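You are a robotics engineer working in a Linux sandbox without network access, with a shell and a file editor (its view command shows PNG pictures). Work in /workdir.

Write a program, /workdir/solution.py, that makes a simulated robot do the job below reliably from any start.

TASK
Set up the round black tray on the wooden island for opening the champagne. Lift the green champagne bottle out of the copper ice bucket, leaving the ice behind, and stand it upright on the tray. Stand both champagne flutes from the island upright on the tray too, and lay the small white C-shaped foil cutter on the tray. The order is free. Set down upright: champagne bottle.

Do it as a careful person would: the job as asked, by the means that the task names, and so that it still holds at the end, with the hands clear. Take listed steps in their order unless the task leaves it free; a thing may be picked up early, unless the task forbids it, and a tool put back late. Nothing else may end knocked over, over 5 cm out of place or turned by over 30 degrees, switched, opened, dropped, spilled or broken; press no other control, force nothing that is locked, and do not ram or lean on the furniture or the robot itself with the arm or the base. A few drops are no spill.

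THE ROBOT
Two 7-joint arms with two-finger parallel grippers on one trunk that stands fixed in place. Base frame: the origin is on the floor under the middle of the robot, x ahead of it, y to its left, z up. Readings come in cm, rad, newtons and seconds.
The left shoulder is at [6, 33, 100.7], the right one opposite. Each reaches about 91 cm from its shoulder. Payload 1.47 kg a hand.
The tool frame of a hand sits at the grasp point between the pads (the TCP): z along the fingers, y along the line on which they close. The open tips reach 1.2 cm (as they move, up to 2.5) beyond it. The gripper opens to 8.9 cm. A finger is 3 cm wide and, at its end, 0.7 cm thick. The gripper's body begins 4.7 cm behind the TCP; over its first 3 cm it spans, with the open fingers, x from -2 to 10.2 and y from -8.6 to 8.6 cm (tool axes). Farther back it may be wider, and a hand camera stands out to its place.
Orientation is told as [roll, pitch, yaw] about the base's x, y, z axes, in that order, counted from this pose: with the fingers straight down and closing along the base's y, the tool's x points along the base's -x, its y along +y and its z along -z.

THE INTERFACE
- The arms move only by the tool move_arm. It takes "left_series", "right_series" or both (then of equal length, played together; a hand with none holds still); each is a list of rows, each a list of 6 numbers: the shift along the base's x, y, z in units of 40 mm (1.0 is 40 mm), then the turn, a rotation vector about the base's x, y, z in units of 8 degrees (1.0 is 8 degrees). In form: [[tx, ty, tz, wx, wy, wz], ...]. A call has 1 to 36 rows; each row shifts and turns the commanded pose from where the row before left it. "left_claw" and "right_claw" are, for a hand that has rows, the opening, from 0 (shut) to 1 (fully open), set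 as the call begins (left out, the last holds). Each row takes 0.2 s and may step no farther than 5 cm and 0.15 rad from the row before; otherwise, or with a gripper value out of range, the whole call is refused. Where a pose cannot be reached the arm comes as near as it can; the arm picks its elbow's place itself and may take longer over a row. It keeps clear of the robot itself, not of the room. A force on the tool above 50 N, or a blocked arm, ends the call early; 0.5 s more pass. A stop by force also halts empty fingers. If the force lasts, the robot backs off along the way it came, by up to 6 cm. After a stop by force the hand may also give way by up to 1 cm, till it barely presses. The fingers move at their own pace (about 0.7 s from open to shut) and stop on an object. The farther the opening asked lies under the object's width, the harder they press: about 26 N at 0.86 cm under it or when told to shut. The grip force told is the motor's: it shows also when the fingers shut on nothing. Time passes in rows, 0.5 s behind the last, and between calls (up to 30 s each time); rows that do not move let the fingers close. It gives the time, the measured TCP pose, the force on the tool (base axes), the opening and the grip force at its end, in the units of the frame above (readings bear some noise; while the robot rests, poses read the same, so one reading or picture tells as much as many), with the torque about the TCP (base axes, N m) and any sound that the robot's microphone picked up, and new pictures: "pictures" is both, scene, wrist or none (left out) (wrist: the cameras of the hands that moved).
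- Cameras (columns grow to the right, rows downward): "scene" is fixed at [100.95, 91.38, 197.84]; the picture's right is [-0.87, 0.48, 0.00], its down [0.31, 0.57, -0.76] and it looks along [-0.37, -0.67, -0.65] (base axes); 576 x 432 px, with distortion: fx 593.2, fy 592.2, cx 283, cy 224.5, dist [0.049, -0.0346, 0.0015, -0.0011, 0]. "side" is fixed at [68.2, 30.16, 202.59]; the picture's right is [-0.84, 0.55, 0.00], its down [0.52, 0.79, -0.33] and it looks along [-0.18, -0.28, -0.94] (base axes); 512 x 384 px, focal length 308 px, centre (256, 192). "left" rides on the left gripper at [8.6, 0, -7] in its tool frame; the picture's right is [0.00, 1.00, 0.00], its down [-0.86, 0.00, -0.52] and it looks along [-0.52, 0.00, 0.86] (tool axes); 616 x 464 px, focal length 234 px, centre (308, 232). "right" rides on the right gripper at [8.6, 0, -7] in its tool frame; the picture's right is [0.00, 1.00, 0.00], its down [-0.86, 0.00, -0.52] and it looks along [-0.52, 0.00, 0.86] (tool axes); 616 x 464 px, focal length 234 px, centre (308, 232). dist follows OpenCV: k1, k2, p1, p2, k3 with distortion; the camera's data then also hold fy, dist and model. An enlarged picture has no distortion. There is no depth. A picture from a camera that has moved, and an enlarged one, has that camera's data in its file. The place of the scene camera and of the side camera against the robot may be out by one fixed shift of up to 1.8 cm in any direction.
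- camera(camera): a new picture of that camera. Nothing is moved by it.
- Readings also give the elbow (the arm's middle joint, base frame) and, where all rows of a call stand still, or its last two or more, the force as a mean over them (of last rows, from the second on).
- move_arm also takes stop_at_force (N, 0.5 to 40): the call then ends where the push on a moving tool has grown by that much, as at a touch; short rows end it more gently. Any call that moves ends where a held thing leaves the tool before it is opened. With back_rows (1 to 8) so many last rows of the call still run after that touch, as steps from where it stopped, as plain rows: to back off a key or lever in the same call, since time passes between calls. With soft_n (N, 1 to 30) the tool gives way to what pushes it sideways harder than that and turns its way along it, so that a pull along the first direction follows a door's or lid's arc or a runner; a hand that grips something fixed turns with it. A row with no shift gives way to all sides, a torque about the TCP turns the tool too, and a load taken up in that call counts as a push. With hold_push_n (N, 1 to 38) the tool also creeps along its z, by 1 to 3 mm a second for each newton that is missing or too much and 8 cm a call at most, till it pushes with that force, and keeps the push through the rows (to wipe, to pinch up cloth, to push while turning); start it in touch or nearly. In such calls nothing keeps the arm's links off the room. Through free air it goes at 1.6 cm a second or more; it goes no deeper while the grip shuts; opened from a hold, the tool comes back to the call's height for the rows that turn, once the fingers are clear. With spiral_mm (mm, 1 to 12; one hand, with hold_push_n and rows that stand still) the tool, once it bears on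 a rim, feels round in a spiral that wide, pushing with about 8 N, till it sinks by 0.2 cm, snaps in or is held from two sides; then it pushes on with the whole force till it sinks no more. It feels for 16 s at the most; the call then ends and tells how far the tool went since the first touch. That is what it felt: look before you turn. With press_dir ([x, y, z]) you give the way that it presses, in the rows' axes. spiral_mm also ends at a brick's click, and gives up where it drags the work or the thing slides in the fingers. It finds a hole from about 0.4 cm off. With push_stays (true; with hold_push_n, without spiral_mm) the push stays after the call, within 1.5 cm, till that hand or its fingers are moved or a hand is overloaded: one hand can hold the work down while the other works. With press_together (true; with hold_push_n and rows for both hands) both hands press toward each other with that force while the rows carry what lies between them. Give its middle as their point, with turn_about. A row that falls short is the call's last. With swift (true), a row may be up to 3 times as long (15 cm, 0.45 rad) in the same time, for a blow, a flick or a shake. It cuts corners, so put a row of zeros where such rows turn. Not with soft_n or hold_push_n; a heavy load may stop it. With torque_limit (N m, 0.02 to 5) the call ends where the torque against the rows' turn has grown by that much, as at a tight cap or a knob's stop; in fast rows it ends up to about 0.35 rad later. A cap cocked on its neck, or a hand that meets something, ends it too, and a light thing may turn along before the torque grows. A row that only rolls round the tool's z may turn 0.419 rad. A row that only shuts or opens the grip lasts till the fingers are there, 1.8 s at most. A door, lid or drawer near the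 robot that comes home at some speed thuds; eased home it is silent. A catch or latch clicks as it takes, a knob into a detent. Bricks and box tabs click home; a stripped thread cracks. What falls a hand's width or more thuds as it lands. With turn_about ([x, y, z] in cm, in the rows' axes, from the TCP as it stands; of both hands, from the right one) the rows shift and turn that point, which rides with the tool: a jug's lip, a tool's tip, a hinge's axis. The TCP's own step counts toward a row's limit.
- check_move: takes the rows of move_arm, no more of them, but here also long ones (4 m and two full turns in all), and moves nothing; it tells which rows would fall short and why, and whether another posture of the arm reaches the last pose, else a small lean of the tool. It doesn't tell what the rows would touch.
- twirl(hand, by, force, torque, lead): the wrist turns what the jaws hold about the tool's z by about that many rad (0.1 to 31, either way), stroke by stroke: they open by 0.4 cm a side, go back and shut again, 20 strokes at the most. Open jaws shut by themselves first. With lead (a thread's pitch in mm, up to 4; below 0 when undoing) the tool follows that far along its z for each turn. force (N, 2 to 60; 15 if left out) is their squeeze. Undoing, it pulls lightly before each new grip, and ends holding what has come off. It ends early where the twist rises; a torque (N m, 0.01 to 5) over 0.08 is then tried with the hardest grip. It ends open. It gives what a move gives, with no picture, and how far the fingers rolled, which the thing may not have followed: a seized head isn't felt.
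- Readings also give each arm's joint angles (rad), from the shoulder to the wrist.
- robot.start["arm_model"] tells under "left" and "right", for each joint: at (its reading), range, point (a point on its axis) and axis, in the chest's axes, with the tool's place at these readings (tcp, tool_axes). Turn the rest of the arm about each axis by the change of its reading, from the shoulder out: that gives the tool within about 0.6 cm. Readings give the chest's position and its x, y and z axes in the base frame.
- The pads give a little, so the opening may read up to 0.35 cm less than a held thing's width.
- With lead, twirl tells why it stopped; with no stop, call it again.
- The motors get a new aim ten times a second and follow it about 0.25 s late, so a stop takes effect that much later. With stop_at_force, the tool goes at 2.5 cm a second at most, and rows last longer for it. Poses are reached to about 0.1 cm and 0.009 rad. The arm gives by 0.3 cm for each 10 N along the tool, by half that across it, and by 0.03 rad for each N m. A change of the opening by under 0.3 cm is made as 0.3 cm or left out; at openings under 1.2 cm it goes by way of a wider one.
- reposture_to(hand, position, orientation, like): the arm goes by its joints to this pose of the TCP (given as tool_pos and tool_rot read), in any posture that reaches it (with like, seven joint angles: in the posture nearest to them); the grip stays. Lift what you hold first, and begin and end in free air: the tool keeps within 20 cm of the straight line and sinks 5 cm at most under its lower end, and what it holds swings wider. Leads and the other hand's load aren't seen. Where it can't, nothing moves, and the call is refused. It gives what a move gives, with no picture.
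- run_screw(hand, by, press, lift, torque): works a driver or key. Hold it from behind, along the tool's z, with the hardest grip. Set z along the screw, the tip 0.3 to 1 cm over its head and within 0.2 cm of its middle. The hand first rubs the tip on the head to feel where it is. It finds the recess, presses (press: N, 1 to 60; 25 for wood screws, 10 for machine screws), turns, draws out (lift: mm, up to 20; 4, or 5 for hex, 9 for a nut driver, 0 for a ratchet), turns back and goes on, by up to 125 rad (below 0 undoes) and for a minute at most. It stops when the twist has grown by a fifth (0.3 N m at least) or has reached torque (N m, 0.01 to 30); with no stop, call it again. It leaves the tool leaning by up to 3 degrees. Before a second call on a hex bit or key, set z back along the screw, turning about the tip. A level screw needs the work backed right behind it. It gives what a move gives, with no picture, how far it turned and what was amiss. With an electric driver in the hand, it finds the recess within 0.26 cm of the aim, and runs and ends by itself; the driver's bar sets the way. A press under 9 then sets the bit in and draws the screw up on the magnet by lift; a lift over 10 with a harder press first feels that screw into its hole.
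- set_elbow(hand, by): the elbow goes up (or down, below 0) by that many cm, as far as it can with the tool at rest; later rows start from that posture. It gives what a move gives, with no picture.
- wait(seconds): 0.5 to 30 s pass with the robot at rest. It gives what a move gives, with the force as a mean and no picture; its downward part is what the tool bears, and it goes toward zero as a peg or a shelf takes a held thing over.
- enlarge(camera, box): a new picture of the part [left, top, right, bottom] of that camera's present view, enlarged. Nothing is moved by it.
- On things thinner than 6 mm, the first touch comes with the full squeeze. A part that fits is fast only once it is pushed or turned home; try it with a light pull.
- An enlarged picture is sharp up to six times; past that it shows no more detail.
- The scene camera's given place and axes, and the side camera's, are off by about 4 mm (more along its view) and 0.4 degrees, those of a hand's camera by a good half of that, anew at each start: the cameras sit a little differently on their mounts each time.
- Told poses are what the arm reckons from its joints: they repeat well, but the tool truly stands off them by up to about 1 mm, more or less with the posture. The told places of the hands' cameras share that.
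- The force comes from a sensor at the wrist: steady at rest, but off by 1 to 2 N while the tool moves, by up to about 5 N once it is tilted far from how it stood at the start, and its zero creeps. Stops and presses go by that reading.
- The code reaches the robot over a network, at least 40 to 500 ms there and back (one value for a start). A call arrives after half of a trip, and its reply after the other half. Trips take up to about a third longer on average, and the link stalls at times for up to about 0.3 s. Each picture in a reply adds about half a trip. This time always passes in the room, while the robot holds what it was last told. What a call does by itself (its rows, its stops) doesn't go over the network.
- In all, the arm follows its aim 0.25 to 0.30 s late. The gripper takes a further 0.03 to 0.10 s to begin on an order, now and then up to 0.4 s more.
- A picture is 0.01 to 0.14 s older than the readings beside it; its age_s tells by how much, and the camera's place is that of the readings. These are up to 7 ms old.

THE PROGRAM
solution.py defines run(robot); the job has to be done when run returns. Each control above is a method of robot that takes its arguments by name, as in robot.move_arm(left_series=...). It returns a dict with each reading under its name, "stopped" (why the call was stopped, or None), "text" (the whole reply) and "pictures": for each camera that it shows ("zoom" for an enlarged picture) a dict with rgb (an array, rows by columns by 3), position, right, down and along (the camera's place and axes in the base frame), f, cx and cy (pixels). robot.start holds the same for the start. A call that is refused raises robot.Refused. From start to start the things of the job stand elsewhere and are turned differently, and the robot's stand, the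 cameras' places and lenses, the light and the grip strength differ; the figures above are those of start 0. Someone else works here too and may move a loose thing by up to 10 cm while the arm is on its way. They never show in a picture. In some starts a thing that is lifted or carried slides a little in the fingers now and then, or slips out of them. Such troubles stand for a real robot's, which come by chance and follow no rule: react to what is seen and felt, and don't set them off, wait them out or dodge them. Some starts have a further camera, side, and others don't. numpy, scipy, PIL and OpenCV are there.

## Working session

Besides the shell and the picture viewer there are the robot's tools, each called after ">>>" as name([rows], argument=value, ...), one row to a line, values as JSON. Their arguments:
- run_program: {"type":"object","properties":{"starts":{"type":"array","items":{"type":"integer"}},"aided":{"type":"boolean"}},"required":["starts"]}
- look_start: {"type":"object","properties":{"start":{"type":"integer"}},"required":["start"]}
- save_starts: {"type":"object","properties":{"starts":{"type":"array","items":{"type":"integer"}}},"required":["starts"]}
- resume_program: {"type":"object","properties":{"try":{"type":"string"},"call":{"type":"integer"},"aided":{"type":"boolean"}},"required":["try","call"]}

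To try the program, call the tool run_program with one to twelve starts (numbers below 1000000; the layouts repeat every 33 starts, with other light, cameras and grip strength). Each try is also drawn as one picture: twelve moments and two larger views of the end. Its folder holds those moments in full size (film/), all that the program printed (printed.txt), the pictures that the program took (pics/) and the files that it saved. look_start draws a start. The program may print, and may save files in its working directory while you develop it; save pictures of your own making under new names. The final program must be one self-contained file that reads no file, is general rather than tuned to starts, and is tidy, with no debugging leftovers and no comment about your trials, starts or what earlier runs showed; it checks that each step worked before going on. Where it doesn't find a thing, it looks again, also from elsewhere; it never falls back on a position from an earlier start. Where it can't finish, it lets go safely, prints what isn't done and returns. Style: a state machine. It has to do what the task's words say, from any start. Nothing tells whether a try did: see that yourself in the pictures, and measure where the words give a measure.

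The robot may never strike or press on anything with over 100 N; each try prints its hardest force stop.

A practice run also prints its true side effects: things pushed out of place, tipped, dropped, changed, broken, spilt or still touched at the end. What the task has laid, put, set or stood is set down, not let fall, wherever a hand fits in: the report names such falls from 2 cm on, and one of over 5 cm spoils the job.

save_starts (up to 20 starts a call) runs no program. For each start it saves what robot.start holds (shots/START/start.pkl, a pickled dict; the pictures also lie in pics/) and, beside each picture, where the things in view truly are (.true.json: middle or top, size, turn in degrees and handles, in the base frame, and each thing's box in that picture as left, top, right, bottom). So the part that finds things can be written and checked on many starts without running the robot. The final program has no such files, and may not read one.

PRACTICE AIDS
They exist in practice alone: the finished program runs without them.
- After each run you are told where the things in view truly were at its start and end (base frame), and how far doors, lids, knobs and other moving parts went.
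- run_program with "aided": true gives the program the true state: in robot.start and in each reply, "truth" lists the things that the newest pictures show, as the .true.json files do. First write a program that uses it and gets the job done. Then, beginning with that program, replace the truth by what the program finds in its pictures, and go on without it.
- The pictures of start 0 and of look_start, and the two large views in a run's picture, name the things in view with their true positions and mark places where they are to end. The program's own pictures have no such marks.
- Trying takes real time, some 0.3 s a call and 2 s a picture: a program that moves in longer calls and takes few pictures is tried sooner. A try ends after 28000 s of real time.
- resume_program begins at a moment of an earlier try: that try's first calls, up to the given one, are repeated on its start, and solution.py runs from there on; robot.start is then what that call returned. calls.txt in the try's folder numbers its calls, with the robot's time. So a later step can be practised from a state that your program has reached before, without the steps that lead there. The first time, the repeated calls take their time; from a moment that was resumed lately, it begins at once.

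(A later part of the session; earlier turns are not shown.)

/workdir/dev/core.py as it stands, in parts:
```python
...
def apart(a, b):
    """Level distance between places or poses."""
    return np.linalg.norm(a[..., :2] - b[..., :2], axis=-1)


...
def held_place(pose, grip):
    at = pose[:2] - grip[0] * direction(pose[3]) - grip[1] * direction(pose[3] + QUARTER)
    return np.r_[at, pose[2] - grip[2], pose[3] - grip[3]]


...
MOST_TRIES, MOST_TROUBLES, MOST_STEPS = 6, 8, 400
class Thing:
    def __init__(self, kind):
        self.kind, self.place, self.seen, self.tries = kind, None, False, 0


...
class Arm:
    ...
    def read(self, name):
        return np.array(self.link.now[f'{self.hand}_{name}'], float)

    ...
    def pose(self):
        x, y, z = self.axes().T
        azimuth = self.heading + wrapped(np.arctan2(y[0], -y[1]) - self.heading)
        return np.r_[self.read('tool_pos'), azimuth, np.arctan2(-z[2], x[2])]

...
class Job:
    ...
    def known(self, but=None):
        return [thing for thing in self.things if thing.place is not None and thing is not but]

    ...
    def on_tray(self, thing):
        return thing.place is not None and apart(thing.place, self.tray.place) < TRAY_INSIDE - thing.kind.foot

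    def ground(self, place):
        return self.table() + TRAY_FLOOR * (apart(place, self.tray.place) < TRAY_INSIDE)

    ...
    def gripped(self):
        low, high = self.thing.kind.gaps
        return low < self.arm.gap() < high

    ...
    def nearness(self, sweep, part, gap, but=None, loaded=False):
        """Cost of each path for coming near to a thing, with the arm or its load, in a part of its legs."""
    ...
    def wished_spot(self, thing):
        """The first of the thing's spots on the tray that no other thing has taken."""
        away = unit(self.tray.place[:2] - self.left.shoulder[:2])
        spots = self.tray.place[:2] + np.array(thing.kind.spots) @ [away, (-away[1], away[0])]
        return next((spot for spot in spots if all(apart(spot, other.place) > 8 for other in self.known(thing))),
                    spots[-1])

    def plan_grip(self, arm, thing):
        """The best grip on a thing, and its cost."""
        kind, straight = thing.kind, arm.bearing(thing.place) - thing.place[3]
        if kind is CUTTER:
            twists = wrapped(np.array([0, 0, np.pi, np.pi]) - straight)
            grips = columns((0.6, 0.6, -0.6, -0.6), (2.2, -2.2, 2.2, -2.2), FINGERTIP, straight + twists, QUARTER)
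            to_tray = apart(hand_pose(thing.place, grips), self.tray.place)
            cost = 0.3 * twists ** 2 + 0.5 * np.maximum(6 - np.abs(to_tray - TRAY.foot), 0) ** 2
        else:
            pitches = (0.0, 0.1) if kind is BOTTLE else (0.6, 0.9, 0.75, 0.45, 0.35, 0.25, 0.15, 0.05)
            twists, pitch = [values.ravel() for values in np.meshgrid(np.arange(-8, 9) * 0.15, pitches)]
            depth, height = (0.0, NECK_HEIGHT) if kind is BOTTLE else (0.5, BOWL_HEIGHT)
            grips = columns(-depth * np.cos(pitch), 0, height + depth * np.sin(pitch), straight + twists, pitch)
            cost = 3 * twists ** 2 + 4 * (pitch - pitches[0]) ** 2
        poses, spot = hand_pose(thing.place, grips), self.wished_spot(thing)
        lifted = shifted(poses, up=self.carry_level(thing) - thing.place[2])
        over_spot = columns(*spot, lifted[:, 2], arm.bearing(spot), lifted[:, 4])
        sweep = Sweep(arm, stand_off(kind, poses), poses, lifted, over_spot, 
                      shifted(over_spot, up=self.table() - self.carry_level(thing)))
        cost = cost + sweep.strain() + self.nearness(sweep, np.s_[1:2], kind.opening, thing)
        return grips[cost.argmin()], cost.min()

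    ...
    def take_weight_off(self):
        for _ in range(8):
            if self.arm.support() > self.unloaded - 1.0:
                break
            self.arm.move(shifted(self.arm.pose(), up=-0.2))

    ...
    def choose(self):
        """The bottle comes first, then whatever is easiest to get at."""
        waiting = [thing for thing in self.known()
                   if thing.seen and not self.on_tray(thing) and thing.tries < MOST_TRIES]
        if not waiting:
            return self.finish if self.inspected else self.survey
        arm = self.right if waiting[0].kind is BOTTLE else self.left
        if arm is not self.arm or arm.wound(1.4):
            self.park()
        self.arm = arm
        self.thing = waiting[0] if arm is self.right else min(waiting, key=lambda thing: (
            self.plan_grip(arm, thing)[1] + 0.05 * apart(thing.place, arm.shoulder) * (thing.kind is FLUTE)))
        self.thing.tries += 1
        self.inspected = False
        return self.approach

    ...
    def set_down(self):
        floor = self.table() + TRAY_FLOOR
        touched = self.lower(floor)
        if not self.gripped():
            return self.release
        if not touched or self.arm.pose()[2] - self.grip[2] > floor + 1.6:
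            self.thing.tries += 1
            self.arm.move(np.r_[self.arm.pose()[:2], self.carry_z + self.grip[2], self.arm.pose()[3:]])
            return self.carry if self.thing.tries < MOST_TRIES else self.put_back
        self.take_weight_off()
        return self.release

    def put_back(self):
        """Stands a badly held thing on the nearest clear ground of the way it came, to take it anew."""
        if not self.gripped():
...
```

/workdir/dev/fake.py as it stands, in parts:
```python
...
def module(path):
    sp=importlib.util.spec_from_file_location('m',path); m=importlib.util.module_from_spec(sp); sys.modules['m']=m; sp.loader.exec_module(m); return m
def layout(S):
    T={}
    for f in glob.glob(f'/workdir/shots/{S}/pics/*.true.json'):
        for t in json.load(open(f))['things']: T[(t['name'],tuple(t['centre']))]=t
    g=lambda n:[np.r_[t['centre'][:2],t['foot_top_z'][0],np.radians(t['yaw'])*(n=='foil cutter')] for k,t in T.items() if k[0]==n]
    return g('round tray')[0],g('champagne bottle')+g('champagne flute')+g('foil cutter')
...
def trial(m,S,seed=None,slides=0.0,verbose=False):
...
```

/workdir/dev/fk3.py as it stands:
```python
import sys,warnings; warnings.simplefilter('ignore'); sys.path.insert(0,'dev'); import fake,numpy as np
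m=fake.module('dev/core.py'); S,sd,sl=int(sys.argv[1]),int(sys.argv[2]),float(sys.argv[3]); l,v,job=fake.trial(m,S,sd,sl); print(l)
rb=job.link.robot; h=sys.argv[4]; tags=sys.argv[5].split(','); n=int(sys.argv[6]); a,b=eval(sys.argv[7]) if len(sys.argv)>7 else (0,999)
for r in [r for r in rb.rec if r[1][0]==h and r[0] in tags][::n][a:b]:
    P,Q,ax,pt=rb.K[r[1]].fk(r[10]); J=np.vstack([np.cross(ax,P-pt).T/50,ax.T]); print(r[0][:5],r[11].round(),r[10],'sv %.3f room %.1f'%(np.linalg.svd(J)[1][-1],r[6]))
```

```bash
cd /workdir && cat > dev/fk4.py <<'E'
import sys,warnings; warnings.simplefilter('ignore'); sys.path.insert(0,'dev'); import fake, numpy as np
def run(a):
    S,sd,sl=a; m=fake.module('dev/core.py'); l,v,job=fake.trial(m,S,sd,sl); R=job.link.robot.rec; out=[l]
    tray,_=fake.layout(S); out.append(f'  tray {tray[:2]} end '+str([t.place[:2].round().tolist() for t in job.things]))
    i=0
    while i<len(R):
        j=i
        while j<len(R) and R[j][:2]==R[i][:2]: j+=1
        if R[i][1]=='left' and R[i][0] in('approach','carry','put_back','set_down','release'):
            seg=R[i:j]; k=min(seg,key=lambda r:min(r[6],r[7],3-r[2]))
            if R[i][0] in('carry','put_back') or min(k[6],k[7],3-k[2])<1.5: out.append(f'  {R[i][0][:5]} {seg[0][11].round()}->{seg[-1][11].round()} worst at {k[11].round()} q {k[10]} room {k[6]:.1f} load {k[7]:.1f} miss {k[2]:.1f}')
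        i=j
    return '\n'.join(out)
from multiprocessing import Pool
with Pool(2) as P: print('\n'.join(P.map(run,[(S,sd,float(sys.argv[2])) for S,sd in eval(sys.argv[1])])))
E
export OMP_NUM_THREADS=1 OPENBLAS_NUM_THREADS=1; python3 dev/fk4.py '[(28,0),(17,2),(32,2),(0,2)]' 0.1 | cut -c1-190
```

```text
28 miss 20.1 approl J3  0.7 put_bl J5  0.7 put_bl lim 0.7 room -2.8 approl load 4.2 shelf 15.0 surver span 64.9 rows 730 rep 0 ['carry', 'release', 'approach'] UNDONE
  tray [64. -5.] end [[61.0, -14.0], [63.0, 5.0], [81.0, 10.0], [54.0, -2.0]]
  carry [ 47.  25. 117.]->[ 63.   5. 117.] worst at [ 48.  22. 117.] q [ 0.11 -0.7   0.22  2.46 -0.57  0.57  0.89] room 21.3 load 20.3 miss 0.0
  put_b [ 63.   5. 117.]->[ 63.   5. 114.] worst at [ 63.   5. 115.] q [ 0.15 -0.02  0.3   1.98 -0.7   0.28  0.81] room 11.7 load 50.0 miss 0.0
  put_b [ 73.  34. 117.]->[ 73.  34. 113.] worst at [ 73.  34. 114.] q [ 0.02  0.09 -0.05  1.89 -0.51  0.23  0.58] room 18.0 load 50.0 miss 0.0
  carry [ 73.  33. 117.]->[ 79.   4. 106.] worst at [ 79.   4. 106.] q [ 0.5   1.31 -0.59 -0.05  0.    1.38  0.71] room -0.6 load 8.0 miss 19.6
  put_b [ 79.   4. 106.]->[ 88.  18. 105.] worst at [ 88.  18. 105.] q [ 0.24  1.37 -0.48 -0.05  0.09  1.1   0.48] room -0.2 load 50.0 miss 12.8
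  relea [ 88.  18. 105.]->[ 85.  22. 103.] worst at [ 85.  22. 103.] q [ 0.21  1.34 -0.46 -0.05  0.11  1.32  0.48] room 1.7 load 50.0 miss 15.2
  appro [ 84.  22. 103.]->[ 84.  19. 121.] worst at [ 72.  20. 109.] q [ 0.25  1.13 -0.38 -0.05  0.18  1.88  0.44] room 4.2 load 50.0 miss 20.1
  carry [ 86.  19. 117.]->[ 81.  10. 117.] worst at [ 82.  20. 117.] q [ 0.19  0.5  -0.02  1.16 -0.02  0.66  0.04] room 12.0 load 16.9 miss 0.0
  put_b [ 81.  10. 117.]->[ 81.  10. 113.] worst at [ 81.  10. 115.] q [ 0.37  0.58 -0.07  1.08 -0.13  0.67  0.23] room 3.6 load 50.0 miss 0.0
  carry [64. 19. 95.]->[52. -1. 95.] worst at [61. 19. 95.] q [ 0.39  0.36 -0.16  1.63  0.06  1.15  1.  ] room 5.0 load 50.0 miss 0.0
17 miss  0.0 surver J3  1.5 relear J5  0.6 closel lim 0.7 room -0.7 carryl load 4.2 shelf  6.6 closer span 59.4 rows 591 rep 0 [] 
  tray [69.  5.] end [[67.0, -5.0], [71.0, 15.0], [79.0, 7.0], [59.0, 5.0]]
  carry [53. 44. 95.]->[57.  5. 95.] worst at [58. 12. 95.] q [ 0.13  0.34  0.28  1.68 -0.1   1.14  2.15] room -0.7 load 50.0 miss 0.0
  set_d [57.  5. 94.]->[57.  5. 91.] worst at [57.  5. 91.] q [ 0.23  0.44  0.34  1.64 -0.16  1.08  2.13] room 1.0 load 50.0 miss 0.0
  relea [57.  5. 92.]->[ 57.   5. 103.] worst at [57.  5. 92.] q [ 0.23  0.44  0.34  1.63 -0.16  1.1   2.13] room 1.2 load 50.0 miss 0.0
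  carry [ 67.  44. 117.]->[ 79.   7. 117.] worst at [ 78.  11. 117.] q [ 0.27  0.39  0.05  1.42 -0.27  0.37  0.29] room 4.6 load 10.5 miss 0.0
  carry [ 47.  25. 117.]->[ 70.  15. 117.] worst at [ 53.  23. 117.] q [ 0.11 -0.4  -0.03  2.09  0.45  0.93 -0.79] room 24.9 load 22.7 miss 0.0
32 miss  0.0 approl J3  1.6 carryr J5  0.4 approl lim 0.6 room -0.7 carryl load 4.2 shelf  6.7 surver span 64.5 rows 717 rep 0 [] 
  tray [69.  5.] end [[67.0, -5.0], [68.0, 16.0], [79.0, 5.0], [59.0, 5.0]]
  carry [49. 43. 95.]->[57.  4. 95.] worst at [59. 13. 95.] q [ 0.38  0.33 -0.03  1.67  0.01  1.14  2.09] room -0.7 load 50.0 miss 0.0
  carry [ 74.  33. 117.]->[ 75.  24. 117.] worst at [ 75.  26. 117.] q [ 0.28  0.2  -0.23  1.58  0.31  0.57 -0.36] room 7.4 load 21.0 miss 0.0
  put_b [ 75.  25. 117.]->[ 74.  33. 113.] worst at [ 75.  27. 117.] q [ 0.27  0.19 -0.23  1.59  0.31  0.57 -0.36] room 7.7 load 50.0 miss 0.0
  carry [ 47.  25. 117.]->[ 67.  16. 117.] worst at [ 48.  24. 117.] q [ 0.01 -0.79  0.19  2.57  0.01  0.38  0.15] room 21.3 load 20.7 miss 0.0
  put_b [ 67.  16. 117.]->[ 67.  16. 114.] worst at [ 67.  16. 115.] q [ 0.09 -0.02  0.18  2.04  0.05  0.15 -0.05] room 9.9 load 50.0 miss 0.0
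  carry [ 74.  33. 117.]->[ 87.  15. 117.] worst at [ 88.  16. 117.] q [ 0.27  0.88 -0.07  0.62 -0.26  0.71  0.39] room 2.3 load 13.7 miss 0.0
  put_b [ 87.  15. 117.]->[ 85.  21. 113.] worst at [ 85.  21. 113.] q [ 0.21  0.59 -0.06  1.23 -0.28  0.37  0.37] room 1.4 load 50.0 miss 0.0
  relea [ 85.  21. 114.]->[ 81.  21. 121.] worst at [ 84.  21. 116.] q [ 0.21  0.51 -0.06  1.26 -0.28  0.42  0.36] room 1.2 load 50.0 miss 0.0
  carry [ 85.  21. 117.]->[ 79.   5. 117.] worst at [ 85.   8. 117.] q [ 0.24  0.76  0.1   0.85  0.02  0.57 -0.1 ] room 2.2 load 12.2 miss 0.0
  set_d [ 79.   5. 117.]->[ 79.   5. 114.] worst at [ 79.   5. 114.] q [ 0.51  0.49 -0.18  1.38 -0.21  0.32  0.35] room 1.0 load 50.0 miss 0.0
  relea [ 78.   5. 114.]->[ 75.   6. 121.] worst at [ 76.   6. 118.] q [ 0.53  0.39 -0.18  1.4  -0.21  0.4   0.34] room 1.0 load 50.0 miss 0.0
 0 miss  0.0 releal J3  0.5 survel J5  0.8 closel lim 0.9 room  3.2 approl load-0.6 shelf  5.2 surver span 60.5 rows 671 rep 0 [] 
  tray [74.  5.] end [[70.0, -1.0], [76.0, 13.0], [64.0, 3.0], [66.0, 11.0]]
  carry [47. 20. 95.]->[64. 12. 95.] worst at [63. 12. 95.] q [ 0.22  0.48  0.16  1.46 -0.08  1.21 -1.89] room 5.0 load 50.0 miss 0.0
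  put_b [ 55.  33. 117.]->[ 55.  33. 113.] worst at [ 55.  33. 114.] q [-0.21 -0.53  0.2   2.45  0.74  0.3  -0.74] room 14.5 load 50.0 miss 0.0
  carry [ 55.  33. 117.]->[ 76.  13. 117.] worst at [ 73.  16. 117.] q [-0.12  0.18  0.38  1.7   0.48  0.37 -0.65] room 10.1 load 8.9 miss 0.0
  put_b [ 76.  13. 117.]->[ 76.  13. 114.] worst at [ 76.  13. 115.] q [-0.08  0.31  0.38  1.58  0.43  0.36 -0.65] room 8.1 load 50.0 miss 0.0
  carry [ 74.  37. 117.]->[ 66.  27. 117.] worst at [ 71.  35. 117.] q [-0.29  0.03  0.27  1.89  0.36  0.28 -0.43] room 14.4 load 15.5 miss 0.0
  put_b [ 66.  27. 117.]->[ 66.  27. 113.] worst at [ 66.  27. 114.] q [-0.21 -0.13  0.33  2.15  0.45  0.16 -0.44] room 10.0 load 50.0 miss 0.0
  carry [ 66.  27. 117.]->[ 64.   3. 117.] worst at [ 64.   3. 117.] q [ 0.01  0.01  0.47  1.9   0.43  0.29 -0.5 ] room 3.7 load -0.6 miss 0.0
```

```bash
cd /workdir && python3 - <<'E'
s=open('dev/core.py').read()
def swap(a,b,new):
    global s
    i=s.index(a); j=s.index(b,i); s=s[:i]+new+s[j:]
def rep(a,b):
    global s
    assert s.count(a)==1,(s.count(a),a); s=s.replace(a,b)
rep("        self.kind, self.place, self.seen, self.tries = kind, None, False, 0","        self.kind, self.place, self.tries = kind, None, 0\n        self.seen = self.put_back = False")
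rep('''    def ground(self, place):''','''    def due(self, thing):
        """A thing that was only put back on the tray is moved on to its spot while others still need the room."""
        in_the_way = (thing.put_back and apart(thing.place, self.wished_spot(thing)) > 4
                      and not all(map(self.on_tray, self.things)))
        return thing.seen and thing.tries < MOST_TRIES and (in_the_way or not self.on_tray(thing))

    def ground(self, place):''')
rep('''        waiting = [thing for thing in self.known()
                   if thing.seen and not self.on_tray(thing) and thing.tries < MOST_TRIES]
''','''        waiting = list(filter(self.due, self.known()))
''')
rep('''        self.take_weight_off()
        return self.release

    def put_back(self):''','''        self.take_weight_off()
        self.thing.put_back = False
        return self.release

    def put_back(self):''')
rep('''        if not self.gripped():
            return self.release
        place = held_place(self.arm.pose(), self.grip)
''','''        self.thing.put_back = True
        if not self.gripped():
            return self.release
        place = held_place(self.arm.pose(), self.grip)
''')
rep("self.nearness(sweep, np.s_[1:2], kind.opening, thing)","self.nearness(sweep, [1, 2, 4], kind.opening, thing)")
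open('dev/core.py','w').write(s)
E
export OMP_NUM_THREADS=1 OPENBLAS_NUM_THREADS=1; time python3 dev/fake.py dev/core.py '[0,1,2]' 0.1 q
```

```text
13 miss  0.0 choosr J3  0.9 choosr J5  0.9 choosr lim 0.9 room  2.9 approl load 3.6 shelf  1.5 appror span 62.3 rows 729 rep 0 [] 
30 miss  0.0 carryl J3  0.8 set_dr J5  0.8 choosr lim 0.9 room  2.8 approl load 3.7 shelf  1.3 appror span 62.2 rows 604 rep 0 [] 
13 miss  0.0 approl J3  0.9 choosr J5  0.9 choosr lim 0.9 room  3.0 approl load 3.4 shelf  1.5 appror span 62.2 rows 672 rep 0 [] 
20 miss 46.5 survel J3  0.8 releal J5  0.7 put_bl lim 0.1 room  1.3 set_dl load 2.3 shelf 15.3 surver span 64.9 rows 664 rep 0 ['release'] 
21 miss  0.0 set_dr J3  1.8 approl J5  0.8 graspl lim 0.9 room -0.8 releal load 3.4 shelf  8.5 surver span 64.4 rows 771 rep 0 [] 
30 miss  0.7 releal J3  0.8 set_dr J5  0.8 choosr lim 0.5 room  0.4 set_dl load 2.3 shelf  1.3 appror span 64.9 rows 600 rep 0 [] 
31 miss  1.9 lift l J3  0.7 releal J5  0.9 closel lim 0.9 room  2.9 approl load 1.7 shelf 15.5 surver span 64.9 rows 737 rep 0 [] 
13 miss  0.0 choosr J3  0.9 choosr J5  0.9 choosr lim 0.9 room  2.8 approl load 3.6 shelf  1.5 appror span 62.2 rows 578 rep 0 [] 
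30 miss  0.0 approl J3  0.8 set_dr J5  0.8 choosr lim 0.9 room  3.0 approl load 3.6 shelf  1.3 appror span 64.4 rows 551 rep 0 [] 
        miss J3 J5 lim room load shelf span troubles rep
median [ 0.02  1.49  0.66  0.93  2.87  4.19 11.6  61.16  0.    0.  ]
min [ 0.02  0.27  0.24  0.13 -0.8   1.66  1.32 58.7   0.    0.  ]
max [46.53  1.77  1.6   0.94  3.22  4.2  28.08 64.89  1.    2.  ]
with troubles 1 of 99 repostures 19.0
real	7m20.701s
user	13m38.819s
sys	0m32.045s
```

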